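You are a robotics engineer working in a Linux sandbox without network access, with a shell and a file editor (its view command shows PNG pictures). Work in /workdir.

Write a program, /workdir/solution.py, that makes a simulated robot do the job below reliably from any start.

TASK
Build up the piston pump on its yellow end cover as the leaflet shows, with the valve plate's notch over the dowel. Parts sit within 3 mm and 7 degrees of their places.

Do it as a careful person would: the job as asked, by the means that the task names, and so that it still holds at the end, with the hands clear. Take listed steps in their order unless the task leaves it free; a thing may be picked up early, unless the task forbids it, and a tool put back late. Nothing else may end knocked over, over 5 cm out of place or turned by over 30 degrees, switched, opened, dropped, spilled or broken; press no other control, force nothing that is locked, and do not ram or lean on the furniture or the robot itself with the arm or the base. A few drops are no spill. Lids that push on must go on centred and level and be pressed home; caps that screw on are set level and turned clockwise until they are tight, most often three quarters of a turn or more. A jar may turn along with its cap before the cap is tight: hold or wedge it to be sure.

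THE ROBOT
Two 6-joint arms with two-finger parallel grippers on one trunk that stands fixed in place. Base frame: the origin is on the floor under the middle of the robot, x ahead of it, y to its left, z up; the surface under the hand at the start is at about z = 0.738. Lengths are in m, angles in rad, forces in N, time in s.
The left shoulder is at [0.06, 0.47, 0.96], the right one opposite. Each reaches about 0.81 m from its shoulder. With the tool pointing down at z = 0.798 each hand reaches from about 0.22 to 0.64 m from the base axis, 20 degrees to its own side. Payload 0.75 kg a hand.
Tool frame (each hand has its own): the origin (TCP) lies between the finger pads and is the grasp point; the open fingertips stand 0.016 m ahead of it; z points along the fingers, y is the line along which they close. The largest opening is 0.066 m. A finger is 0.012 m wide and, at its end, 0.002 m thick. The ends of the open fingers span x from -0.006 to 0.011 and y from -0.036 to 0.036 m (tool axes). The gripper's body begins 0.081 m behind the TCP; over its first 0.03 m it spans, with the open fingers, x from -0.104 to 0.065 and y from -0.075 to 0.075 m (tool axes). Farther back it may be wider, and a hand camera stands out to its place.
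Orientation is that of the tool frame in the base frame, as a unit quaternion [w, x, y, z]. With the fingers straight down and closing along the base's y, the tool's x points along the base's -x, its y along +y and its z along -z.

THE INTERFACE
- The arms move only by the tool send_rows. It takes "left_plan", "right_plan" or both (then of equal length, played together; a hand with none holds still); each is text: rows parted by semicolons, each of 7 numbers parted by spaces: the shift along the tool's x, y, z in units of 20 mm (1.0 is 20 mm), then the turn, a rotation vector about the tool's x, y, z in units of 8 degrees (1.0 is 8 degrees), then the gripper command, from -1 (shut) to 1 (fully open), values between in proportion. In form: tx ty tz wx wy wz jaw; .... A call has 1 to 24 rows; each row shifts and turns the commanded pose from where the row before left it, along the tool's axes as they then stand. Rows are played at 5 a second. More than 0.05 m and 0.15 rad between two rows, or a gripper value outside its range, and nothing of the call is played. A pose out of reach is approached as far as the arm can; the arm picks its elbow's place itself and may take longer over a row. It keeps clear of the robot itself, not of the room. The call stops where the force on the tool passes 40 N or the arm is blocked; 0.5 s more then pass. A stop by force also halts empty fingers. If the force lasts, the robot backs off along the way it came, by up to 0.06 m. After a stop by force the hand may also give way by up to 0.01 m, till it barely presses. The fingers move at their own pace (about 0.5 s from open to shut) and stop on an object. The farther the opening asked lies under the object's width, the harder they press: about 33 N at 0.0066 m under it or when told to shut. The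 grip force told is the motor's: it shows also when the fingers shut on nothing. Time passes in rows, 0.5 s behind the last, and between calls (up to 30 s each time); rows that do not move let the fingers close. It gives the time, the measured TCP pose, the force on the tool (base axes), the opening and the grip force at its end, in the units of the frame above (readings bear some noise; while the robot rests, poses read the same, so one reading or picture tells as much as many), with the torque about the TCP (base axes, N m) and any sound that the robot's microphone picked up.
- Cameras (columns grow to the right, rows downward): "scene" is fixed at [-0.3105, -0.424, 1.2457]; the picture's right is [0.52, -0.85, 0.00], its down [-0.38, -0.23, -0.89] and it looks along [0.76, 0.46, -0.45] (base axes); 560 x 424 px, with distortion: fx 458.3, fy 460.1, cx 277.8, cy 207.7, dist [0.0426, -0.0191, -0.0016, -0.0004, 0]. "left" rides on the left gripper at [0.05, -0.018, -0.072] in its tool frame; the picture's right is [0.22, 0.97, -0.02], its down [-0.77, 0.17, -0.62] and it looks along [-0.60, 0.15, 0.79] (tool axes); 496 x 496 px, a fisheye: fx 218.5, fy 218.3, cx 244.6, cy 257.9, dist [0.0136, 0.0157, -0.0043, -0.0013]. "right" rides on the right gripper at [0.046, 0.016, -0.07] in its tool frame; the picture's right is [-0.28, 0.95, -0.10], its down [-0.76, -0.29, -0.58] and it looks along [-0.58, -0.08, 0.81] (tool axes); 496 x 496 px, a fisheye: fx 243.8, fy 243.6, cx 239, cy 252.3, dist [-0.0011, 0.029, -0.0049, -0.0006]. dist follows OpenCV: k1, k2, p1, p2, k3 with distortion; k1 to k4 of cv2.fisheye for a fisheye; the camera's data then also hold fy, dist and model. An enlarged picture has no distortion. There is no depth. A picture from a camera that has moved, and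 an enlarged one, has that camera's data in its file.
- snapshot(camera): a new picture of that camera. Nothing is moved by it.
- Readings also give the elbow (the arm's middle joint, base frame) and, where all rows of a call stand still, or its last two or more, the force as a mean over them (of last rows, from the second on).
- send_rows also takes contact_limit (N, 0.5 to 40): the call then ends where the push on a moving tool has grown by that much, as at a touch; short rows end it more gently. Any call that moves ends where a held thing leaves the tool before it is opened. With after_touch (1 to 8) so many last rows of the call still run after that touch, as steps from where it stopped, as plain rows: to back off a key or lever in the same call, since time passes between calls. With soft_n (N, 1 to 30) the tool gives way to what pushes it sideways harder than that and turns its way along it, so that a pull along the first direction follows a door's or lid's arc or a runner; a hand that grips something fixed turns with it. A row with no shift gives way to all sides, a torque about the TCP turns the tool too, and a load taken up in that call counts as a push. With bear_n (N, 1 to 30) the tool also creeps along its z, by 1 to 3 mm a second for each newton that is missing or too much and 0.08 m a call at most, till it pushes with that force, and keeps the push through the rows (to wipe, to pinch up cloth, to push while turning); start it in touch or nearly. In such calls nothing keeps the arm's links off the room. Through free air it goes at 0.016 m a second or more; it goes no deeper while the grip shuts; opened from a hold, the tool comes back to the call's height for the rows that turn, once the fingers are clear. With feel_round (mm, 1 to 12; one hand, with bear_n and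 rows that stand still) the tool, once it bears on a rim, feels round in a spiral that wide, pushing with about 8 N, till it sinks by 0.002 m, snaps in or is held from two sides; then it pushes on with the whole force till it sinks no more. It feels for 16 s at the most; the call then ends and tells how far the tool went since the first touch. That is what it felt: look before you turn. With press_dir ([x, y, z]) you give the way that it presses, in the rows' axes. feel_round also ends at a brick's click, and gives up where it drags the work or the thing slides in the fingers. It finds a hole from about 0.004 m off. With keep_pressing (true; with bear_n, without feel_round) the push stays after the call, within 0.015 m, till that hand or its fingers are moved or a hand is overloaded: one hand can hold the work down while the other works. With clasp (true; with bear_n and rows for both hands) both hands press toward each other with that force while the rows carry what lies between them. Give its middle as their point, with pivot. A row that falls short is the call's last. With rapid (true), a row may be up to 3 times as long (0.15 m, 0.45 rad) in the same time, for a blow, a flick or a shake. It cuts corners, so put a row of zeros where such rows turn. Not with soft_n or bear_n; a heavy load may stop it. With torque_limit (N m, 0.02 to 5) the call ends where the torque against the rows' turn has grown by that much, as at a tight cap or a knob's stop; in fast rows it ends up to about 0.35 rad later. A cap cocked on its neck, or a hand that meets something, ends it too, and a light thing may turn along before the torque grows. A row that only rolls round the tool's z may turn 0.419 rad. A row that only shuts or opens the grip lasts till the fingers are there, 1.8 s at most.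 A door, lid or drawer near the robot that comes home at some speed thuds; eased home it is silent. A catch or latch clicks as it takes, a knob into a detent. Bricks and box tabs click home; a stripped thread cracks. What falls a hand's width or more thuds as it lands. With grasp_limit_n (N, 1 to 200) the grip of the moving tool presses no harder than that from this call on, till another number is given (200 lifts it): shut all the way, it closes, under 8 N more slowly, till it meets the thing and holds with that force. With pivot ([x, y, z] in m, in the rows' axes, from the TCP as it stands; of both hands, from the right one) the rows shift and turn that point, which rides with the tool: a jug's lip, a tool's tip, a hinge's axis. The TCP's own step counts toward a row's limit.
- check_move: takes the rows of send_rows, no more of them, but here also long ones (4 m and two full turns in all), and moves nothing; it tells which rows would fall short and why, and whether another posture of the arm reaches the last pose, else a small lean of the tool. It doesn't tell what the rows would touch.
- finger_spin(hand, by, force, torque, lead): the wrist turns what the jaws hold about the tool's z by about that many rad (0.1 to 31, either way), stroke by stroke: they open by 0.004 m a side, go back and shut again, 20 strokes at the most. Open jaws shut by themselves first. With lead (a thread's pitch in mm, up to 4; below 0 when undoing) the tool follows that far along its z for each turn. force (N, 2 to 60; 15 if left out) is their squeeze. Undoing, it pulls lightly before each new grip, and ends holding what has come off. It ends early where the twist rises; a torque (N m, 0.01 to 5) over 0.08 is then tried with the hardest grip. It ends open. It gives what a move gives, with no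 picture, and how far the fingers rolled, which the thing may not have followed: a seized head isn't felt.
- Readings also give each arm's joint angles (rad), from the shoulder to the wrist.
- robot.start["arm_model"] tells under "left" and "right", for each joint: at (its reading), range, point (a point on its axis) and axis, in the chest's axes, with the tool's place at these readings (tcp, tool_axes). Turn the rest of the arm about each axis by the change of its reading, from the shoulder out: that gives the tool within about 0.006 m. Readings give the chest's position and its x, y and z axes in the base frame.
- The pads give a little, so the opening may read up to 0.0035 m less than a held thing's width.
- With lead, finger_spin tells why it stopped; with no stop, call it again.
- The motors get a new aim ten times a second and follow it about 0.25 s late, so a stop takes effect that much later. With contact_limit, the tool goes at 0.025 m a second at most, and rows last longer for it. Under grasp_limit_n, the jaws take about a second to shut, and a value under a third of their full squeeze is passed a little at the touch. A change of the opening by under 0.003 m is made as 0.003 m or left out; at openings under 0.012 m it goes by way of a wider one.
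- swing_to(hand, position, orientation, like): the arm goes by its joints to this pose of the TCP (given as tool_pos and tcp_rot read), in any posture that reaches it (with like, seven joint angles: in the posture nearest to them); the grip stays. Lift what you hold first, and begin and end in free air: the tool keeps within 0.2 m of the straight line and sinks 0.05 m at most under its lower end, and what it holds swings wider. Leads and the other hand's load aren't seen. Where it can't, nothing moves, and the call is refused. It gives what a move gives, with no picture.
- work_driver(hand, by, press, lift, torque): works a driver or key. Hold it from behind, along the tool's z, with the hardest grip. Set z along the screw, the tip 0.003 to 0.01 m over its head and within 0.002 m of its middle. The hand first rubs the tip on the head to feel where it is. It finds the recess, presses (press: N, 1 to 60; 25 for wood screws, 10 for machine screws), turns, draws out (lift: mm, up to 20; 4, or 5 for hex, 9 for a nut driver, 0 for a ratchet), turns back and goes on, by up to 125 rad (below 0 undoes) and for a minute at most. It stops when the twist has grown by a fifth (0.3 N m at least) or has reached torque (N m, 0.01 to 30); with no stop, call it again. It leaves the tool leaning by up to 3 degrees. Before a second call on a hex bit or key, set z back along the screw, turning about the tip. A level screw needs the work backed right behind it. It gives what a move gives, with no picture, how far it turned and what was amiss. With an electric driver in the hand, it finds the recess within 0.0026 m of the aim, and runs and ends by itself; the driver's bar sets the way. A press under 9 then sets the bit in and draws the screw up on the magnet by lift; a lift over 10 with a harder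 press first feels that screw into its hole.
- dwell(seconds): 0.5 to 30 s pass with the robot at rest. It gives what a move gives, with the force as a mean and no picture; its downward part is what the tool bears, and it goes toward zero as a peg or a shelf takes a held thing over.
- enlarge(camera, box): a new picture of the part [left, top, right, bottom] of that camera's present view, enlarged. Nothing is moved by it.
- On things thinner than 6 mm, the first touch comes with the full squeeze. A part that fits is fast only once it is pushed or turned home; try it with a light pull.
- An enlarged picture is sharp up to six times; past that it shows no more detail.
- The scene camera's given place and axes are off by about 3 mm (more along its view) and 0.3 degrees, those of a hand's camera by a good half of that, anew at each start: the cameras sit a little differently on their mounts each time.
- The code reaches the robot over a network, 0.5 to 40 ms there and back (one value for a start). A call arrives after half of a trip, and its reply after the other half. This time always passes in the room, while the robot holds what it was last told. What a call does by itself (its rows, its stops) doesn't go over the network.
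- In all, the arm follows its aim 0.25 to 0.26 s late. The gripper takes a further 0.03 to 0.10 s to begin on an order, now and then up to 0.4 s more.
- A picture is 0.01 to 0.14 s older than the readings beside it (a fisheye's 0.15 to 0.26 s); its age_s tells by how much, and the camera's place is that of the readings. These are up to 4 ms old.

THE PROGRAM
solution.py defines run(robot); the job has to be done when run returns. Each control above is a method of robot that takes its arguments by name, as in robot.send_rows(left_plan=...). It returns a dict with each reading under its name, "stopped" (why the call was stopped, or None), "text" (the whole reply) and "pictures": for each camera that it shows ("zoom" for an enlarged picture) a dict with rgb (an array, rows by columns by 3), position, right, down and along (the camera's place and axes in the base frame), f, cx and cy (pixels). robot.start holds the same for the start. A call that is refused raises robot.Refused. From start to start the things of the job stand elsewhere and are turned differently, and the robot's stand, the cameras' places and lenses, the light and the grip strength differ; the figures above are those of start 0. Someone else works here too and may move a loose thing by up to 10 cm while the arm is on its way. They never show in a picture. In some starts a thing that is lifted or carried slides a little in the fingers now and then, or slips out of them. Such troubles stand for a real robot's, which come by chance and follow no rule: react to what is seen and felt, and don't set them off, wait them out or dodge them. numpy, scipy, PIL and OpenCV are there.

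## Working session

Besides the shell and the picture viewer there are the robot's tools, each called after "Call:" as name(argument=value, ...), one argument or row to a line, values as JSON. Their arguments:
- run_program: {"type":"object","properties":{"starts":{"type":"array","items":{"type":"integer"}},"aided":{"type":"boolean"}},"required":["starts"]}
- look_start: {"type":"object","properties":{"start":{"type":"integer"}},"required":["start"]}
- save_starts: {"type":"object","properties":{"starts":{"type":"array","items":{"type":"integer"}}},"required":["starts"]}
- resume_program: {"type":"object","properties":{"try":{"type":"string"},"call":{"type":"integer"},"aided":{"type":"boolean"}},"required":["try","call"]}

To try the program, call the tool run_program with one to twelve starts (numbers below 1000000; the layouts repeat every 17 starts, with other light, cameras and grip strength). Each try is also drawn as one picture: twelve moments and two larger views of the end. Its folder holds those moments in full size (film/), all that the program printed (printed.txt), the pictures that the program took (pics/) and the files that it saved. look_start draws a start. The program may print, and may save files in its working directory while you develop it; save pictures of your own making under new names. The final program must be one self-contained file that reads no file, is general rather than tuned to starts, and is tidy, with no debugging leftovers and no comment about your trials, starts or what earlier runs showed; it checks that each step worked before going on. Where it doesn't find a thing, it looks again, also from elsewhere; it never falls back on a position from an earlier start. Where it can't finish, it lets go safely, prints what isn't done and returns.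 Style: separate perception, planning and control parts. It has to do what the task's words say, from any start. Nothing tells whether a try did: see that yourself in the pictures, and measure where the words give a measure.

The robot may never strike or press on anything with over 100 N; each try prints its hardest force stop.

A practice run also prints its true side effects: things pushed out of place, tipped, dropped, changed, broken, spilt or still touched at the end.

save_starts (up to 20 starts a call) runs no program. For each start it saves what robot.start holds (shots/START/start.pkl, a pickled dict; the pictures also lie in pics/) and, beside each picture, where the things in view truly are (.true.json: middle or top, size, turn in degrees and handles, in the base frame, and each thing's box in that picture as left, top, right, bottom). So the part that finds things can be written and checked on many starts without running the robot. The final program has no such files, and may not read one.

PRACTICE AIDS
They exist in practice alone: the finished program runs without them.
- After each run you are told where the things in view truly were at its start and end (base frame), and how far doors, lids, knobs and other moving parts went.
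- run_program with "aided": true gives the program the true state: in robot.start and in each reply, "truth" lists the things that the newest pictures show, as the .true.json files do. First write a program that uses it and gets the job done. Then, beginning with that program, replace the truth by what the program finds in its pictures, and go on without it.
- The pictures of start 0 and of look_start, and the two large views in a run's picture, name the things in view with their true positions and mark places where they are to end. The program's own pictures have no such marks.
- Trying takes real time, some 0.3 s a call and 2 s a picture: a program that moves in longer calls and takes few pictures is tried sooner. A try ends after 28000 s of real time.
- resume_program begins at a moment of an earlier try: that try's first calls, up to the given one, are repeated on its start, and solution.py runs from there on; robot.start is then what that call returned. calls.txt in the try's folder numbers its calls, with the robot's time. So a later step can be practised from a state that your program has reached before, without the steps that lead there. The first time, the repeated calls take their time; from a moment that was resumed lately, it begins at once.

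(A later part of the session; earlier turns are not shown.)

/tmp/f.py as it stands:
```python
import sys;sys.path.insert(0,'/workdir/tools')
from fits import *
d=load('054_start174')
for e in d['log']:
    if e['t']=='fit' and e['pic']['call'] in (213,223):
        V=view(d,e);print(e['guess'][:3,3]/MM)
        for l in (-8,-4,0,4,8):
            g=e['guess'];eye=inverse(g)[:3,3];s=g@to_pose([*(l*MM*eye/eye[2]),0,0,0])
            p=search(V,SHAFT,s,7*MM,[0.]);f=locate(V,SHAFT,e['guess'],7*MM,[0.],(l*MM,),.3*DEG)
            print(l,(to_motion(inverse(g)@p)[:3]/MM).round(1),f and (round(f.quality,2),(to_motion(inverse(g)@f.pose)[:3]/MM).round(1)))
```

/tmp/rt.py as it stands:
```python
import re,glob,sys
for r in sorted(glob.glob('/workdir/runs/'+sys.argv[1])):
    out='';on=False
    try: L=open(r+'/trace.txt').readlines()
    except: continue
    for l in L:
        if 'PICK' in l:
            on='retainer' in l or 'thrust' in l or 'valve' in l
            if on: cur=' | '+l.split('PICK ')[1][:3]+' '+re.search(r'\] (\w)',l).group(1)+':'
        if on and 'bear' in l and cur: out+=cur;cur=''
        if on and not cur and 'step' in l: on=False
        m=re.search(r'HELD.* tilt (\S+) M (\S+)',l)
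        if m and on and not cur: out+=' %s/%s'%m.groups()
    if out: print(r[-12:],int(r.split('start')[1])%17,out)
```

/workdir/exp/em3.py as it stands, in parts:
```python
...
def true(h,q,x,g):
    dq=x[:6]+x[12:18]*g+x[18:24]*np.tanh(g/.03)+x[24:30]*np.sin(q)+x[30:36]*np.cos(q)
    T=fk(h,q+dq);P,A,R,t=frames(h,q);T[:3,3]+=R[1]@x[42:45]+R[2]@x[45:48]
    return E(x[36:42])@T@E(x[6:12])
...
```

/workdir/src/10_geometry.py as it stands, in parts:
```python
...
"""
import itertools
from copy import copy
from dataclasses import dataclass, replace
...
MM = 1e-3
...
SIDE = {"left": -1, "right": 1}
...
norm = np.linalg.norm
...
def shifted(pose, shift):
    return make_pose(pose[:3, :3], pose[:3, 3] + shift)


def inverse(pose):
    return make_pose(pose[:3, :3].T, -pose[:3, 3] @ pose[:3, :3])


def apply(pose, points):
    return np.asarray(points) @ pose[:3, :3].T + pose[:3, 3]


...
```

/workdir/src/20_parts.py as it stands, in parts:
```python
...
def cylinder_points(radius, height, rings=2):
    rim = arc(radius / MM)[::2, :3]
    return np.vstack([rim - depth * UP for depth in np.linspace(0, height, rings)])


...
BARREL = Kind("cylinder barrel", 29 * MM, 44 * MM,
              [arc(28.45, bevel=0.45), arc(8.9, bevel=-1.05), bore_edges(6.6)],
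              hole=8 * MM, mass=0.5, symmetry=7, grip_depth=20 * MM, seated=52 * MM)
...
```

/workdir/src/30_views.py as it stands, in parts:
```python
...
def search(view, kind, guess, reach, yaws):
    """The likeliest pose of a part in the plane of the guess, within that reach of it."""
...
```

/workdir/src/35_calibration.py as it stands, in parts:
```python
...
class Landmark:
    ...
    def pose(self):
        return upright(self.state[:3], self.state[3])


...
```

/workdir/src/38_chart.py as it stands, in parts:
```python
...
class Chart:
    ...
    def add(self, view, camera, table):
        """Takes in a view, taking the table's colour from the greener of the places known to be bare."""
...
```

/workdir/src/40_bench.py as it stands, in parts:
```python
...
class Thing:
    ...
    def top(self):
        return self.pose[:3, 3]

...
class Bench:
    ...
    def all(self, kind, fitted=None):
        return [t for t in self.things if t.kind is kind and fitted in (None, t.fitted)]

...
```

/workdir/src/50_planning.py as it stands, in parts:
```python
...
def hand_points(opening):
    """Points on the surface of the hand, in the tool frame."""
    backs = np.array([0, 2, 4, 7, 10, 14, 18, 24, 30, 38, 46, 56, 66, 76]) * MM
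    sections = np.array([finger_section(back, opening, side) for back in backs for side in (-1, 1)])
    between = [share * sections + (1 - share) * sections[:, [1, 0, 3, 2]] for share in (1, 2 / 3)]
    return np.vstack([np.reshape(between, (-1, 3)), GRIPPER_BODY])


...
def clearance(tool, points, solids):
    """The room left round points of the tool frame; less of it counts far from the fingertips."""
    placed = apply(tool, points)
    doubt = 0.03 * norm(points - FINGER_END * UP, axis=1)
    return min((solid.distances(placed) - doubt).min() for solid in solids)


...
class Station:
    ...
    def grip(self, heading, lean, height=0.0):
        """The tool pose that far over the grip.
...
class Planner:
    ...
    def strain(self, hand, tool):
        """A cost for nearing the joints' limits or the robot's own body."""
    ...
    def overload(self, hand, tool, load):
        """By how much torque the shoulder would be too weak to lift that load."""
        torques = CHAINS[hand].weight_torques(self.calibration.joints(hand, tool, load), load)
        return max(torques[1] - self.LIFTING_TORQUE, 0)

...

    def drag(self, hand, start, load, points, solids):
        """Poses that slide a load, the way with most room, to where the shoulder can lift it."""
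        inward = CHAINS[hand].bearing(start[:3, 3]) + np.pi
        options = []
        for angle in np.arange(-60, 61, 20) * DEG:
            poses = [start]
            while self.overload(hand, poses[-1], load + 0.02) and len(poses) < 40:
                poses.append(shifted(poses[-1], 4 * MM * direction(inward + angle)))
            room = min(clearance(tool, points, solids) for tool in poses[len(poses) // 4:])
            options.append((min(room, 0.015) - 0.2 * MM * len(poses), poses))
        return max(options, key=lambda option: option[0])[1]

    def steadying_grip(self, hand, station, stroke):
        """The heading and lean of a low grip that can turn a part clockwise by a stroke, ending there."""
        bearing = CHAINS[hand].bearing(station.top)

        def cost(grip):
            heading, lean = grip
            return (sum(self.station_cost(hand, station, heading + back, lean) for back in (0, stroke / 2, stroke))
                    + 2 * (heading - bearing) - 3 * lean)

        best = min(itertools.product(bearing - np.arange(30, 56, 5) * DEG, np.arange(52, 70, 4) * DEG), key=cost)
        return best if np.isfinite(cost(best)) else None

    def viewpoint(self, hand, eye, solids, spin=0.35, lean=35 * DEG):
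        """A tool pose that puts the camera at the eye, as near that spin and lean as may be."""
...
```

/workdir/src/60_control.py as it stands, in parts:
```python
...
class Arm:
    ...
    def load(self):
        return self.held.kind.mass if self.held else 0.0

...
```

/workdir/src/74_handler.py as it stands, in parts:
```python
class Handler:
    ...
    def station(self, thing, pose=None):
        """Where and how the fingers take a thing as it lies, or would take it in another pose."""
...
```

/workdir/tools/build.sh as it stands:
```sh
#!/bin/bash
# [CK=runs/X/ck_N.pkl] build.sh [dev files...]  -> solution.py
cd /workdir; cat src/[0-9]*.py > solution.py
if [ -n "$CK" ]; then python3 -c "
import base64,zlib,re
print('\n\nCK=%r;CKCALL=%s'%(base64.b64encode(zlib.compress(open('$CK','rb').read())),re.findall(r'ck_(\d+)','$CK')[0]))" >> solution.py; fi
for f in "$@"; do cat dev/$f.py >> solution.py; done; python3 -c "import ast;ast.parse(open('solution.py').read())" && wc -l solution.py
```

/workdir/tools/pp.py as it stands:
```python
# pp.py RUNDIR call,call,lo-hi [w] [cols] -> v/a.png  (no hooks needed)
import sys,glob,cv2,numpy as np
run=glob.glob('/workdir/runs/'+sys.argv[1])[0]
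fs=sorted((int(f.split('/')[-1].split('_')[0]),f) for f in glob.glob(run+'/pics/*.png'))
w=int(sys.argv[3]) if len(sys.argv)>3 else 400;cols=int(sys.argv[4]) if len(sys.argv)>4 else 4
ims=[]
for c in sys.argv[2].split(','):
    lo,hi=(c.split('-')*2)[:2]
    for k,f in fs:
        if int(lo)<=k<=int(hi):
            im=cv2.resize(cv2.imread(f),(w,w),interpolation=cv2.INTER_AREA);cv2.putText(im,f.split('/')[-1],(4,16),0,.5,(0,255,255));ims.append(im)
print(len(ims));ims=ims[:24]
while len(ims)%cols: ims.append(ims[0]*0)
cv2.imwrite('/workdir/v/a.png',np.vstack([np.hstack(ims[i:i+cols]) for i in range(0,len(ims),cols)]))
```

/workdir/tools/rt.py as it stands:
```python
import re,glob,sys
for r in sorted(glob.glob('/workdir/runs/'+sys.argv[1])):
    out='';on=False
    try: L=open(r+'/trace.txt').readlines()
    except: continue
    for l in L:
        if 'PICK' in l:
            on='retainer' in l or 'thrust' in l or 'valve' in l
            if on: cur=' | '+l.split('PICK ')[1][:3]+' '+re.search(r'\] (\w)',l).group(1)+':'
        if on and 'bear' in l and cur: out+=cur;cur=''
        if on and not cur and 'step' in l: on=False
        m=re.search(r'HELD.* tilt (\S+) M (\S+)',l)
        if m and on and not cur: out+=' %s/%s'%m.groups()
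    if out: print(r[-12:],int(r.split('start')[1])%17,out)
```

```bash
cd /workdir && python3 - <<'E'
from tools.sub import sub
s=open('src/50_planning.py').read()
a=s.index('    def drag(self');b=s.index('    def steadying_grip')
new='''    def drag(self, hand, start, load, points, solids):
        """Poses that slide a load, round what is in its way, to where the shoulder can lift it."""
        def tool_at(cell):
            return shifted(start, np.append(cell, 0) * 0.01)

        @functools.cache
        def toll(cell):
            lack = max(0.012 - clearance(tool_at(cell), points, solids), 0)
            return 1 + (lack / (4 * MM))**2 + self.strain(hand, tool_at(cell))

        queue, reached = [(0.0, [(0, 0)])], set()
        while queue:
            cost, path = heapq.heappop(queue)
            if path[-1] in reached:
                continue
            if not self.overload(hand, tool_at(path[-1]), load + 0.02):
                return [tool_at(cell) for a, b in zip([path[0], *path], path) for cell in np.linspace(a, b, 4)[1:]]
            reached.add(path[-1])
            for move in itertools.product((-1, 0, 1), repeat=2):
                cell = tuple(np.add(path[-1], move))
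                if cell not in reached and np.isfinite(toll(cell)):
                    heapq.heappush(queue, (cost + norm(move) * toll(cell), [*path, cell]))
        return [start]

'''
open('src/50_planning.py','w').write(s[:a]+new+s[b:])
sub('10_geometry.py','import itertools\n','import functools\nimport heapq\nimport itertools\n')
E
tools/build.sh; cat tools/lib.py | head -20
cat > /tmp/dr.py <<'E'
from tools.ck import *
import time,re,os
for d in sorted(glob.glob('/workdir/runs/04[69]_*')+glob.glob('/workdir/runs/05[34]_*')):
    run=os.path.basename(d)
    m=re.search(r'(\d+) +\S+ CHECKPOINT ck cylinder barrel',open(d+'/trace.txt').read())
    if not m: continue
    try: j=ck(run,int(m.group(1)))
    except Exception as e: print(run,e);continue
    j.handler.bad_spots=[]
    thing=j.bench.all(BARREL)[0]
    plan=j.planner.plan(j.handler.station(thing),j.pump.station(BARREL),SIDE,7)
    tool=j.handler.station(thing).grip(plan.pick_heading,plan.lean)
    ov=j.planner.overload(plan.hand,tool,.5)
    if not ov: print(run,'no drag');continue
    hold=inverse(tool)@thing.pose
    points=np.vstack([hand_points(.058),apply(hold,cylinder_points(BARREL.radius,BARREL.height-5*MM,3))])
    solids=[s for s in j.bench.solids(thing) if s.pose[2,3]>thing.top[2]-BARREL.height+3*MM]
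    t=time.time();P=j.planner.drag(plan.hand,tool,.5,points,solids)
    print(run,int(run.split('start')[1])%17,plan.hand,'ov %.2f'%ov,'level %.0f'%(thing.level/MM),thing.top[:2].round(3),'rows',len(P),'%.1fs'%(time.time()-t))
    print('    ',[tuple(int(round(v)) for v in (p-tool)[:2,3]*100)+(int(clearance(p,points,solids)/MM),) for p in P[2::3]])
E
python3 /tmp/dr.py
```

```text
2723 solution.py
import os; os.environ.setdefault('OMP_NUM_THREADS','1'); os.environ.setdefault('OPENBLAS_NUM_THREADS','1')
import glob,sys,pickle,time
sys.path.insert(0,'/workdir/tools')
from mont import mont
for _f in sorted(glob.glob('/workdir/src/[0-8]*.py')): exec(compile(open(_f).read(),_f,'exec'))
np.set_printoptions(precision=2,suppress=True,linewidth=200)
def overlay(view,kind,pose,text=None):
    im=view.rgb.copy();c=view.clear
    im[(cv2.dilate(c,None)-c)>0]=(0,255,255)
    if pose is not None:
        for u in view.lens.project(apply(pose,kind.edges[:,:3])):
            if abs(u).max()<3000: cv2.circle(im,(int(round(u[0]*16)),int(round(u[1]*16))),14,(255,0,255),-1,cv2.LINE_AA,4)
    if text: cv2.putText(im,text,(4,20),0,.65,(0,0,0),4);cv2.putText(im,text,(4,20),0,.65,(255,255,0),2)
    return imTraceback (most recent call last):
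  File "/tmp/dr.py", line 11, in <module>
    plan=j.planner.plan(j.handler.station(thing),j.pump.station(BARREL),SIDE,7)
  File "/workdir/src/50_planning.py", line 191, in plan
    + self.distrust(hand, pick_bearing + spin))
      ~~~~~~~~~~~~~^^^^^^^^^^^^^^^^^^^^^^^^^^^
  File "/workdir/src/50_planning.py", line 124, in distrust
    for plan in self.tried_plans)
                ^^^^^^^^^^^^^^^^
AttributeError: 'Planner' object has no attribute 'tried_plans'
```

```bash
cd /workdir && sed -i 's/j.handler.bad_spots=\[\]/j.handler.bad_spots=[];j.planner.tried_plans=[]/' /tmp/dr.py && python3 /tmp/dr.py
```

```text
046_start120 no drag
046_start121 no drag
046_start122 no drag
046_start123 no drag
046_start124 no drag
046_start125 no drag
046_start128 9 left ov 0.96 level 44 [0.69 0.28] rows 63 0.3s
     [(0, 0, 0), (1, 0, 10), (2, 1, 14), (2, 2, 15), (2, 3, 15), (2, 4, 12), (3, 5, 12), (4, 6, 16), (4, 7, 14), (4, 8, 14), (4, 9, 15), (4, 10, 16), (4, 11, 17), (4, 12, 18), (3, 13, 12), (3, 14, 14), (2, 15, 12), (1, 16, 13), (0, 17, 19), (-1, 17, 17), (-2, 17, 18)]
046_start129 no drag
046_start130 11 left ov 0.09 level 44 [0.57 0.13] rows 6 0.0s
     [(0, 0, 11), (-1, 1, 11)]
046_start131 no drag
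046_start132 no drag
046_start133 no drag
049_start136 0 left ov 1.20 level 44 [0.67 0.18] rows 18 0.1s
     [(0, 0, 9), (-1, 1, 9), (-2, 2, 9), (-3, 3, 9), (-4, 4, 9), (-5, 5, 9)]
049_start137 no drag
049_start143 7 left ov 0.27 level 53 [0.57 0.1 ] rows 12 0.1s
     [(0, 0, 22), (0, 1, 21), (0, 2, 22), (-1, 3, 15)]
049_start144 no drag
049_start151 15 left ov 0.64 level 44 [0.56 0.05] rows 15 0.1s
     [(0, 0, 11), (-1, 1, 11), (-2, 2, 11), (-2, 3, 11), (-2, 4, 11)]
049_start152 no drag
053_start122 no drag
053_start144 no drag
053_start151 15 left ov 0.64 level 44 [0.56 0.05] rows 15 0.1s
     [(0, 0, 11), (-1, 1, 11), (-2, 2, 11), (-2, 3, 11), (-2, 4, 11)]
054_start170 0 left ov 1.17 level 44 [0.67 0.18] rows 18 0.2s
     [(0, 0, 12), (-1, 1, 12), (-2, 2, 12), (-3, 3, 12), (-4, 4, 12), (-5, 5, 12)]
054_start172 no drag
054_start173 no drag
054_start174 no drag
054_start175 no drag
054_start176 no drag
054_start179 9 left ov 0.23 level 44 [0.64 0.24] rows 39 0.2s
     [(0, 0, 0), (1, 0, 10), (2, 1, 15), (2, 2, 14), (3, 3, 14), (4, 4, 16), (4, 5, 14), (4, 6, 13), (4, 7, 14), (4, 8, 14), (4, 9, 15), (3, 10, 9), (2, 11, 7)]
054_start180 no drag
054_start181 11 left ov 0.11 level 44 [0.57 0.13] rows 6 0.0s
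     [(0, 0, 10), (-1, 1, 10)]
054_start182 no drag
054_start183 no drag
054_start184 no drag
```

```bash
cd /workdir && python3 - <<'E'
import json,glob,numpy as np
known=('piston','valve','barrel','guide','retainer','shaft','thrust','board','cover')
for s in range(17):
    T={}
    for f in glob.glob(f'shots/{s}/pics/*.true.json'):
        d=json.load(open(f))
        for t in (d if isinstance(d,list) else d.get('things',d)): T[t['name']]=t
    print(s,[(n,t.get('centre')) for n,t in T.items() if not any(k in n for k in known)])
E
ls dev; cat dev/x_n1.py 2>/dev/null; echo "NPARTS=1" > dev/x_n1.py; CK=runs/046_start128/ck_311.pkl tools/build.sh hooks resume x_n1
```

```text
0 []
1 []
2 []
3 []
4 []
5 []
6 []
7 []
8 []
9 []
10 []
11 []
12 []
13 []
14 []
15 []
16 []
aided.py
hooks.py
resume.py
x1.py
x1base.py
x_lay.py
x_lim.py
x_raise.py
x_show.py
x_tip.py
x_twohand.py
2834 solution.py
```

Call:
resume_program(
  try="046_start128",
  call=311,
  aided=false,
)

```text
start 128: the program ran to its end; ended at 414 s after 66 calls; force stops 0; side effects: none; picture: runs/057_start128/film.png
truly, at the start (base frame, m): valve plate middle [0.495, 0.188, 0.771], turned 166.0 degrees; cylinder barrel middle [0.689, 0.288, 0.771], turned 88.0 degrees; barrel spring middle [0.392, 0.213, 0.755], turned 169.0 degrees; ball guide middle [0.568, 0.149, 0.766], turned 152.0 degrees; retainer plate middle [0.51, 0.276, 0.769], turned 69.0 degrees; drive shaft middle [0.431, -0.325, 0.818], turned -148.0 degrees; thrust plate middle [0.524, 0.362, 0.772], turned 117.0 degrees; pump piston middle [0.403, -0.008, 0.776], turned -46.0 degrees; pump piston middle [0.35, -0.073, 0.776], turned 174.0 degrees; pump piston middle [0.322, -0.31, 0.776], turned -142.0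 degrees; pump piston middle [0.371, -0.391, 0.776], turned 62.0 degrees; pump piston middle [0.522, -0.16, 0.776], turned -172.0 degrees; pump piston middle [0.631, -0.262, 0.776], turned 136.0 degrees; pump piston middle [0.521, -0.208, 0.776], turned 68.0 degrees; piston block middle [0.421, -0.258, 0.764], turned -103.0 degrees; pump end cover middle [0.526, 0.005, 0.768], turned -105.0 degrees
truly, at the end (base frame, m): valve plate middle [0.525, 0.006, 0.785], turned -105.0 degrees; cylinder barrel middle [0.526, 0.006, 0.811], turned 50.0 degrees; barrel spring middle [0.392, 0.213, 0.755], turned 169.0 degrees; ball guide middle [0.568, 0.149, 0.766], turned 152.0 degrees; retainer plate middle [0.51, 0.276, 0.769], turned 69.0 degrees; drive shaft middle [0.526, 0.006, 0.824], turned -145.0 degrees; thrust plate middle [0.524, 0.362, 0.772], turned 117.0 degrees; pump piston middle [0.403, -0.008, 0.776], turned -46.0 degrees; pump piston middle [0.35, -0.073, 0.776], turned 174.0 degrees; pump piston middle [0.322, -0.31, 0.776], turned -142.0 degrees; pump piston middle [0.371, -0.391, 0.776], turned 62.0 degrees; pump piston middle [0.522, -0.16, 0.776], turned -172.0 degrees; pump piston middle [0.631, -0.262, 0.776], turned 136.0 degrees; pump piston middle [0.521, -0.208, 0.776], turned 68.0 degrees; piston block middle [0.421, -0.259, 0.764], turned -103.0 degrees; parts board middle [0.557, 0.267, 0.759], turned -100.0 degrees
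```

```bash
cd /workdir && sed -n 18,32p runs/057_start128/trace.txt | cut -c1-140; grep swing runs/056_start188/calls.txt; ls runs/056_start188/pics | grep png | sort -n | tr '\n' ' ' | sed 's/.png//g; s/_zoom//g' | cut -c1-1500; grep -l "cannot go there" runs/0[45]*/trace.txt
```

```text
 327  333/216     step [-1.4   1.01 -3.58] [-0.21  0.8  -0.21] f 1.9
 327  333/216   APPROACH [-1.4   1.01 -0.58]
 328  334/217     step [ 0.6   0.94 -2.12] [-0.07  0.32 -0.18] f 2.1
 329  336/218     step [0.1  0.32 0.92] [ 0.28  0.32 -0.31] f 2.0
 330  337/219     step [-0.17  0.35  0.04] [ 0.29  0.25 -0.33] f 1.5
 331  338/220     step [-0.32  0.37  0.11] [ 0.31  0.24 -0.35] f 2.3
 331  338/220   LOWER -0.2 f 1.9 -> 2.3
 332  340/221     open 55.0 -> 57.8
 333  341/222     open 0.0 -> 57.6
 336  356/239     bear l 0.0 782.1334224818881 [-0.85 -2.12 -3.04] -6.1
 337  358/242     step [-4.18  3.18 -9.4 ] [ 1.04 -1.78 -0.05] f -10.2
 338  360/244     step [-2.5   0.3  -6.03] [ 1.14 -1.18 -0.15] f -10.8
 339  363/246     step [-3.91 -0.09 -7.47] [ 1.26 -1.49 -0.37] f -10.3
 340  365/248     follow [658.93 445.85 866.9 ] [ -8.38   0.23 -16.36]
 341  369/252     follow [439.58  50.2  944.69] [-3.88  2.67 -9.29]
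3 6.8 s swing_to
6 15.0 s swing_to
489 597.3 s swing_to
000_left 000_right 000_scene 010_left 011 016 019 023 027 031 036 040 043 047 050 054_right 058_right 063_right 068_right 073_left 076_left 081_left 084_left 088_left 089 090 091 092 093 094 099_left 100 101 105_left 108_left 109 115_right 116 117 118 123_right 124 125 126 129_right 130 131 132 136_right 140_right 141 149 152 169 170 174 200 236 237 244 247 268 269 272 308 309 316 320 340 341 342 346 363 364 365 373 376 392 393 394 397 419 420 421 429 433 463 464 465 468 492 493 494 497 498 499 506 510 527 529 531 533 541 546 550 562 565 567 569 575 576 577 578 581 598 599 600 601 607 613 618 635 636 637 640 641 665 688 689 690 697 703 707 710 727 728 729 732 733 756 785 786 787 809 810 811 817 823 827 830 848 849 850 854 855 879 910 911 912 920 927 931 934 950 951 952 956 957 990 1014 1015 1016 1025 1031 1035 1038 1053 1054 1055 1059 1060 1081 1104 1105 1106 1117 1124 1128 1131 1149 1150 1151 1155 1156 1181 1206 1207 1208 1216 1223 1227 1230 1247 1248 1249 1253 1254 1278 1303 1304 1305 1313 1322 1325 1337 1344 1345 1346 1349 1367 1368 1369 
runs/040_start0/trace.txt
runs/040_start8/trace.txt
runs/043_start0/trace.txt
runs/046_start120/trace.txt
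runs/049_start152/trace.txt
runs/051_start5/trace.txt
```

View /workdir/runs/057_start128/film.png

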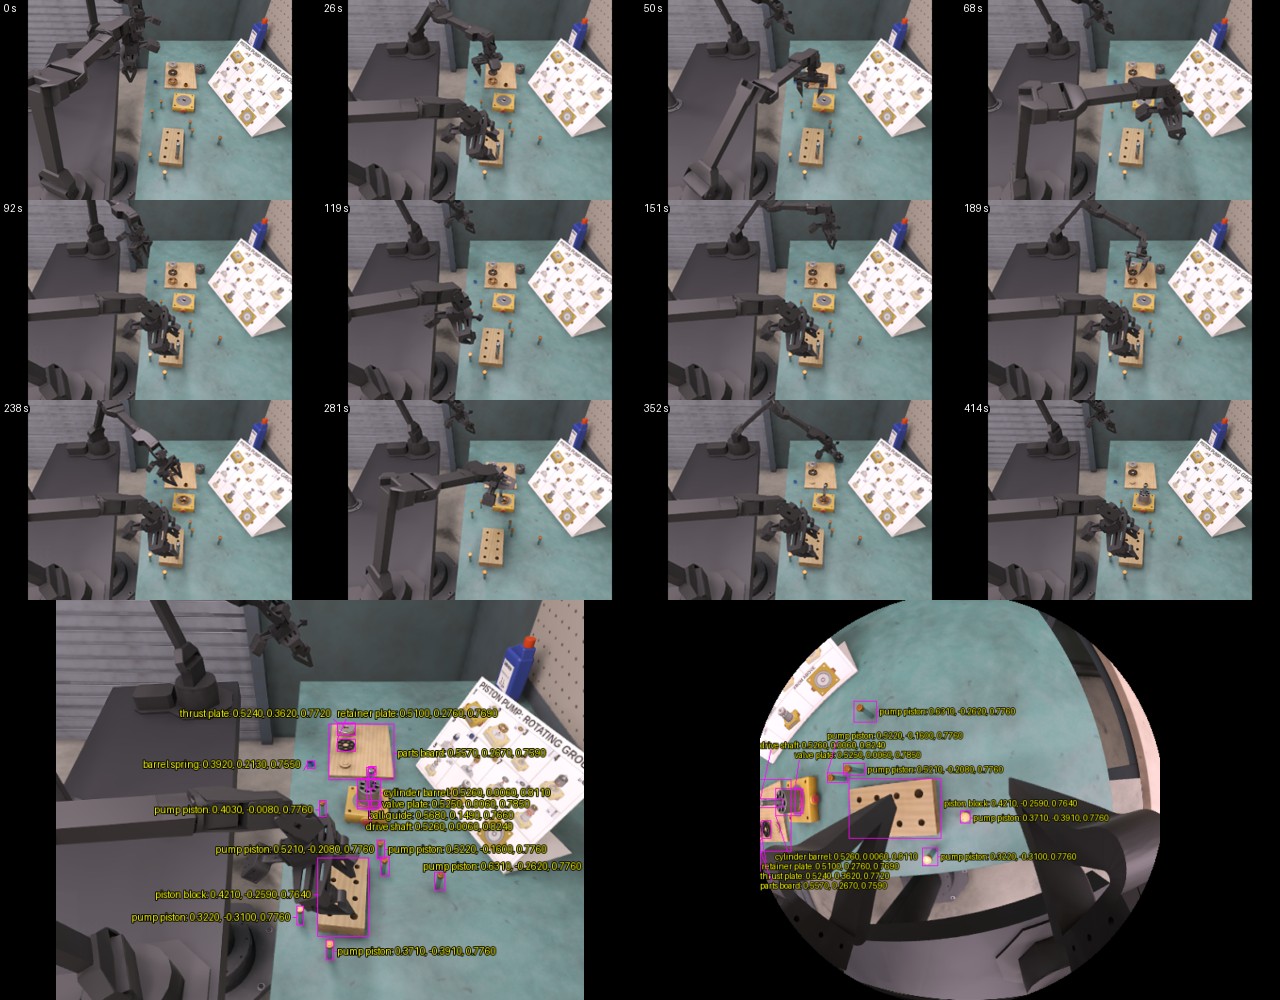

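```bash
cd /workdir && sed -n 455,520p runs/056_start188/calls.txt | tr '\n' ';' | sed 's/ s send_rows//g'; echo; for r in 046_start120 049_start152; do grep -B8 -A3 "TROUBLE the arm cannot go" runs/$r/trace.txt | cut -c1-200 | head -30; done; python3 tools/pp.py 056_start188 506-578 320 5
```

```text
455 539.9;456 543.6;457 549.1;458 552.6;459 553.3;460 553.3 s enlarge;461 554.5;462 555.6;463 556.3;464 556.3 s enlarge;465 557.3;466 558.2;467 559.1;468 560.1;469 561.8;470 562.7;471 563.8;472 564.7;473 565.6;474 566.5;475 568.1;476 569.2;477 571.1;478 572.3;479 576.8;480 576.8 s enlarge;481 582.2;482 582.2 s enlarge;483 587.6;484 587.6 s enlarge;485 593.0;486 593.0 s enlarge;487 594.9;488 596.5;489 597.3 s swing_to;490 602.7;491 607.2;492 607.9;493 607.9 s enlarge;494 610.9;495 612.2;496 613.0;497 613.7;498 613.7 s enlarge;499 614.9;500 615.6;501 616.3;502 616.3 s enlarge;503 617.3;504 618.4;505 619.3;506 620.2;507 621.2;508 622.7;509 624.0;510 625.1;511 627.3;512 628.2;513 632.7;514 632.7 s enlarge;515 638.1;516 638.1 s enlarge;517 643.5;518 643.5 s enlarge;519 648.9;520 648.9 s enlarge;
 214  245/270   fit r end cover q1.00 [ 0.11 -0.11 -0.05] [-0.07  0.    0.01]
 214  245/270   rec end cover [449.47 -86.13 770.2 ] -129.9 dz 0.0
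 215  245/271   fit r drive shaft q0.92 [-0.47  0.41 -0.54] [-0.08 -0.1   0.  ]
 215  245/271 SITS drive shaft [ 0.54  0.07 -0.37] 0.0
 215  245/271 CHECKPOINT ck cylinder barrel
 215  245/271 PICK cylinder barrel [393.39 406.33 782.67] left lean 44 head -42 -> -70 cost 2.19 real 271 cpu 14
 216  249/274     follow [ 390.48 -406.08  980.11] [-1.85  1.82 -0.6 ]
 217  254/277 REPLY ["left hand out of reach, approached as far as the arm can: row 23 (row 23: the arm would meet the robot's body; short by 0.012 m and 0.122 rad)"]
 217  254/277 TROUBLE the arm cannot go there
 217  254/277 RECOVER
 217  254/277 CHECKPOINT rk cylinder barrel
 218  257/279     follow [ 185.42  478.27 1151.39] [ 37.35  -0.96 -24.7 ]
--
 221  267/286     follow [426.64 -83.68 921.51] [ 2.31 -0.28  0.86]
 221  267/286     open 66.0 -> 66.0
 224  268/288   fit r end cover q1.00 [ 0.04  0.07 -0.01] [-0.    0.08  0.02]
 224  268/288   rec end cover [449.53 -86.23 770.13] -129.9 dz 0.0
 224  268/288 CHECKPOINT ck cylinder barrel
 224  268/288 PICK cylinder barrel [393.39 406.33 782.67] left lean 44 head -42 -> -70 cost 2.19 real 288 cpu 15
 225  272/290     follow [ 390.45 -406.07  980.05] [-0.96  1.86 -3.64]
 226  277/294 REPLY ["left hand out of reach, approached as far as the arm can: row 24 (row 24: the arm would meet the robot's body; short by 0.004 m and 0.035 rad)"]
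 226  277/294 TROUBLE the arm cannot go there
 226  277/294 RECOVER
 226  277/294 CHECKPOINT rk cylinder barrel
 227  280/296     follow [ 179.24  459.54 1150.94] [ 36.56  -4.68 -21.3 ]
--
 231  291/304     follow [426.67 -83.79 921.44] [ 1.67 -0.9   1.78]
 231  291/304     open 66.0 -> 66.0
 234  292/305   fit r end cover q1.00 [0.22 0.08 0.15] [-0.03  0.06  0.01]
 234  292/305   rec end cover [449.44 -86.46 770.14] -129.9 dz 0.1
 442  535/532     bear r 4.0 759.4209273988348 [ 0.04 -0.22 -0.17] 6.9
 443  535/532   fit r retainer plate q0.99 [-0.09  0.01 -0.38] [-0.76 -0.73  0.25]
 443  535/532   HELD retainer plate True [-0.34 -0.92 -0.46] [-0.22 -0.04  0.32] tilt 1.1 M 0.54
 444  541/542     bear r 4.0 759.8365899367471 [-0.19 -0.15  0.26] 7.1
 445  541/543   fit r retainer plate q0.98 [-0.07  0.09 -0.25] [ 0.24 -0.46 -0.22]
 445  541/543   HELD retainer plate True [-0.51  0.16 -0.17] [-0.08 -0.02  0.26] tilt 1.3 M 0.56
 445  541/543 TROUBLE the retainer plate sits tight on its spigot
 446  543/546 REPLY ["right hand out of reach, approached as far as the arm can: row 1 (row 1: the arm can't take that pose from this posture; short by 0.0 m and 0.052 rad)"]
 446  543/546 TROUBLE the arm cannot go there
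 446  543/546 RECOVER
 446  543/546 CHECKPOINT rk retainer plate
 447  544/548     follow [435.45  85.8  835.78] [ -4.39  -3.93 -13.65]
17
```

View /workdir/v/a.png

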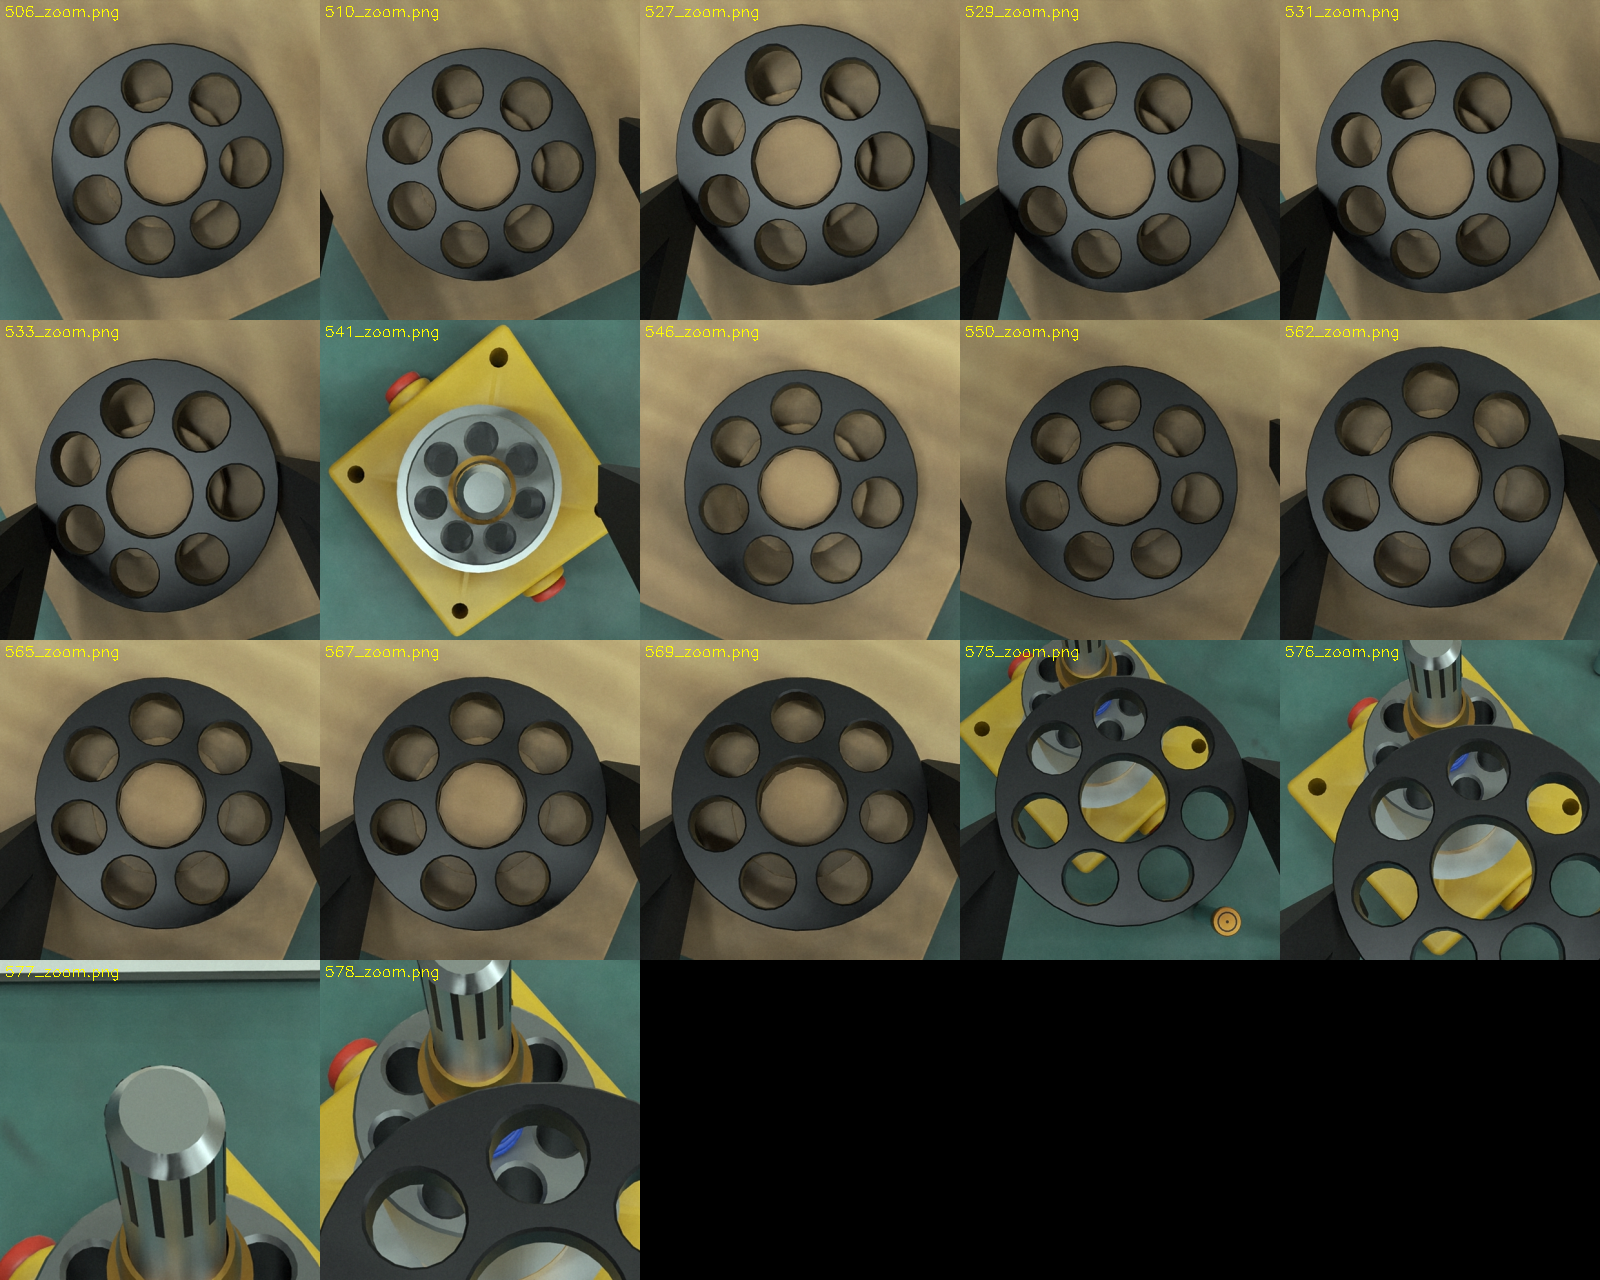

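```bash
cd /workdir && python3 tools/rt.py '05[34]*' 2>&1 | tail -40 | cut -c1-200; for s in 188 203 204 206; do echo $s; awk '{d=$2-p;p=$2; if(d>5.2&&d<5.6) printf "%s ",$1}' runs/056_start$s/calls.txt; echo; done
```

```text
053_start122 3  | ret l: 5.0/0.38 | thr l: 5.0/0.16 5.6/0.24
053_start144 8  | ret r: 5.7/0.17 | ret r: 6.2/0.21 | thr l: 6.8/0.28
053_start151 15  | ret r: 5.7/0.34 | thr l: 6.1/0.46
054_start170 0  | ret r: 0.9/0.74 1.0/0.62 1.5/0.65 1.9/0.60 | ret r: 2.4/0.66 3.2/0.32 7.2/0.26 | thr l: 5.5/0.34
054_start172 2  | ret r: 0.6/1.12 0.9/1.04 1.7/1.01 2.4/0.91 | ret r: 4.3/0.34 5.8/0.30 | thr l: 6.6/0.23
054_start173 3  | ret l: 6.2/0.48 | thr l: 5.8/0.33
054_start174 4  | ret l: 6.6/0.25 | thr l: 6.6/0.25
054_start175 5  | ret l: 5.1/0.54 | thr l: 6.7/0.33
054_start176 6  | ret l: 5.4/0.27 | thr l: 5.7/0.24
054_start179 9  | ret l: 6.6/0.35 | thr l: 7.2/0.26
054_start180 10  | ret l: 7.9/0.26 | thr l: 5.5/0.28
054_start181 11  | ret l: 5.8/0.24 | thr l: 5.8/0.26
054_start182 12  | ret l: 0.3/1.00 0.5/0.93 0.7/1.10 1.3/0.88 | ret l: 3.6/0.25 5.8/0.18
054_start183 13  | ret l: 6.0/0.24 | thr l: 3.5/0.43 3.9/0.44 4.7/0.37 5.6/0.43
054_start184 14  | ret l: 6.9/0.29 | thr l: 6.3/0.18
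188
1 4 124 276 329 382 457 481 483 485 490 515 517 519 553 1250 1306 
203
1 4 128 179 271 387 462 464 466 493 529 1260 1266 
204
1 4 138 163 341 342 401 417 419 421 425 449 451 488 490 1169 1175 
206
1 4 126 144 145 174 352 426 428 430 434 458 460 1191 1197 
```

```bash
cd /workdir && grep swing runs/056_start194/calls.txt; cat dev/x_lay.py; echo ----; cat dev/x_raise.py; echo ---; for f in $(grep -l "left the tool" runs/0[3-5]*/trace.txt); do echo $f $(grep -E "PICK|TROUBLE.*left the tool" $f | grep -B1 "left the tool" | grep PICK | awk '{print $1,$2,$4,$5}'); done; cat tools/cov.py
```

```text
3 7.0 s swing_to
6 15.0 s swing_to
187 227.3 s swing_to
193 235.7 s swing_to
def _run(robot):
    job=Job(robot);b=job.bench;h=job.handler;m=job.mover
    job.attempt(job.scout.survey)
    rng=np.random.default_rng(int(b.calibration.table*1e6))
    for n,t in enumerate([*b.all(PISTON)[:3],b.all(SHAFT)[0]]):
        try:
            hand=m.nearest_arm(t.top).hand
            sp=h.spots(t,hand);sp=sp[2*n:]+sp[:2*n]
            for spot in sp:
                there=h.station(t,upright(spot+t.kind.height*UP))
                if p:=job.planner.plan(h.station(t),there,SIDE,0): break
            arm=h.pick(t,p)
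            if n!=2:
                goal=arm.placing(there.pose,p.place_heading,0)
                m.travel(arm,shifted(goal,(.06 if n in(1,3) else .035)*UP),.7)
                arm.follow(straight(arm.tool,shifted(arm.tool@to_pose([0,0,0,0,(.25 if n==0 else .06),0]),(-.025 if n==0 else 0)*UP)),.5)
            print('drop',t.kind.name,(arm.tool@arm.hold)[:3,3].round(3))
            arm.held=None;b.things.remove(t);arm.set_opening(FULL_OPENING);arm.lift(.04,FINGER_END*UP)
        except Failed as e:
            print('failed',e)
            for a in m.arms.values(): a.held=None;a.set_opening(FULL_OPENING)
            if t in b.things: b.things.remove(t)
    for place in job.scout.both_sides(Scout.FIRST_ROUND,'left'):
        m.look_from(m.nearest_arm(place),place,.3,lean=10*DEG);m.nearest_arm(place).snapshot();LOG[-1]['tag']='round'
    for a in m.arms.values(): m.park(a)
    job._rec=True;_P(open('ck_%d.pkl'%CALL[0],'wb'),1).dump(job)
    L=[]
    for t in LY[::-1]:
        if all(norm(np.subtract(t['centre'],o['centre']))>.01 for o in L): L.append(t)
    for t in L:
        print(t);c=np.array(t['centre']);arm=m.nearest_arm(c);R=.04 if 'piston' in t['name'] else .08
        for hh,off in((.3,.1),(.17,.04)):
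            try:
                m.look_from(arm,c-off*direction(arm.chain.bearing(c)+rng.uniform(-1.5,1.5)),hh,lean=15*DEG)
                arm.zoom(upright(c),R,.008);LOG[-1]['tag']=t
            except Failed as e: print(e)
LY=[]
wrapm(_Robot,'note',lambda r,s,rep:LY.extend(t for t in rep.get('truth',[]) or [] if t.get('tilt',0)>30 and ('pump piston' in t['name'] or 'shaft' in t['name'])))
----
def _run(robot):
    job=_load(robot);b=job.bench;job.planner.tried_plans=[]
    for k in (PISTON,SHAFT): b.last_seen[k]=np.array([.37,-.17,.8])
    for _ in range(3):
        try:
            job.empty_hands();job.scout.search()
            print('lacks',[k.name for k in job.scout.missing()],'lying',[(t.kind.name,t.top.round(3)) for t in b.things if lies(t.pose)])
            for t in [t for t in b.things if lies(t.pose)]:
                print('raise',job.handler.relocate(t,'right',lambda s:0.),t.top)
            break
        except Failed as e: print('failed',e)
    job.withdraw()
---
runs/030_start2/trace.txt
runs/040_start8/trace.txt 687 818/1124 piston [
runs/043_start8/trace.txt 1181 1353/3135 piston [
runs/046_start121/trace.txt 406 467/539 retainer plate
runs/046_start122/trace.txt 124 123/144 valve plate 661 813/1373 piston [
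runs/046_start124/trace.txt 131 119/153 valve plate
runs/046_start129/trace.txt 127 120/152 valve plate
runs/046_start130/trace.txt 122 118/146 valve plate 154 166/194 valve plate 506 645/709 retainer plate
runs/049_start143/trace.txt 129 130/125 valve plate
runs/049_start151/trace.txt 711 792/1494 piston [ 826 941/1904 piston [ 998 1162/2535 piston [
runs/053_start144/trace.txt 452 564/502 retainer plate
runs/054_start175/trace.txt 170 175/174 drive shaft
runs/054_start176/trace.txt 168 150/153 valve plate 971 1069/2030 piston [ 1217 1347/2804 piston [606.22
runs/054_start182/trace.txt 573 663/909 piston [
from tools.ck import *
import collections
def prep(j):
    for h,a in j.mover.arms.items(): a.partner=j.mover.arms[OTHER[h]]
    j.bench.standing_hand=[];j.planner.tried_plans=[];return j
def solve(j,t,hand):
    kind=t.kind;seq=''
    way=lambda st:j.planner.plan(st,j.pump.station(kind),['right'] if kind is PISTON else SIDE,0)
    onward=lambda st:(p.cost if (p:=way(st)) else np.inf)
    for _ in range(4):
        if not lies(t.pose) and way(j.handler.station(t)): return seq+'.'
        m=j.handler.next_move(t,hand,onward)
        if not m: return seq+'X'
        t.pose=m[1].pose;seq+=m[0].hand[0]+('T' if lies(t.pose) else 'S')
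    return seq+'?'
if __name__=='__main__':
    rng=np.random.default_rng(1);run=sys.argv[1];call=int(sys.argv[2])
    j=prep(ck(run,call));b=j.bench;kind=j.pump.to_do()[0];P=PROFILES[kind];c=b.all(COVER)[0]
    for n in range(int(sys.argv[3])):
        while True:
            pos=np.array([rng.uniform(.3,.62),rng.uniform(-.35,.03),0]);yaw=rng.uniform(-np.pi,np.pi)
            pose=b.bedded(P,upright(pos,yaw));pts=apply(pose,[(x*P.radius,0,0) for x in np.linspace(-1,1,9)])
            if abs(pose[2,0])<.1 and min(s.distances(pts).min() for s in b.solids()[1:])>5*MM: break
        t=Thing(kind,pose@P.to_part);b.things.append(t);t0=time.time()
        print('%.2f %.2f %4.0f z%.0f'%(*pos[:2],yaw/DEG,(pose[2,3]-b.calibration.table)/MM),solve(j,t,'right'),'%.0fs'%(time.time()-t0),end=' | ',flush=True);b.things.remove(t)
```

```bash
cd /workdir && python3 tools/pp.py 056_start194 185-330 320 6; grep -E "PICK|TROUBLE|LYING|SETDOWN" runs/054_start175/trace.txt | head -12 | cut -c1-150
```

```text
17
 125  119/124 PICK valve plate [321.58 173.36 775.29] left lean 33 head -154 -> -64 cost 1.34 real 124 cpu 11
 170  175/174 PICK drive shaft [ 529.29 -329.54  882.56] right lean 33 head -8 -> 33 cost 0.09 real 174 cpu 12
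 212  232/218 TROUBLE stopped in row 4 (right hand): the held thing left the tool; the commanded pose is now the measured one
 228  242/229 PICK cylinder barrel [334.95 -89.01 793.29] right lean 33 head 139 -> 63 cost 0.53 real 229 cpu 14
 296  333/314 PICK spring [565.99 172.84 761.  ] left lean 33 head -65 -> -64 cost 2.02 real 314 cpu 15
 362  421/393 PICK ball guide [384.12 384.25 774.  ] left lean 33 head 30 -> -34 cost 1.79 real 393 cpu 17
 429  501/477 PICK retainer plate [315.2  262.26 773.49] left lean 39 head -72 -> -64 cost 0.52 real 477 cpu 18
 499  584/567 PICK piston [ 525.94 -244.9   807.27] right lean 33 head 61 -> 82 cost 0.15 real 567 cpu 22
 605  702/955 PICK piston [ 676.38 -280.89  803.32] right lean 33 head 32 -> 62 cost 0.39 real 955 cpu 25
 697  803/1344 PICK piston [ 398.85 -148.94  803.73] right lean 33 head 88 -> 62 cost 0.43 real 1344 cpu 28
 792  902/1671 PICK piston [ 396.71 -273.12  803.51] right lean 33 head 75 -> 92 cost 0.42 real 1671 cpu 31
 887 1003/2127 PICK piston [ 352.04 -331.11  803.39] right lean 39 head 70 -> 92 cost 0.33 real 2127 cpu 33
```

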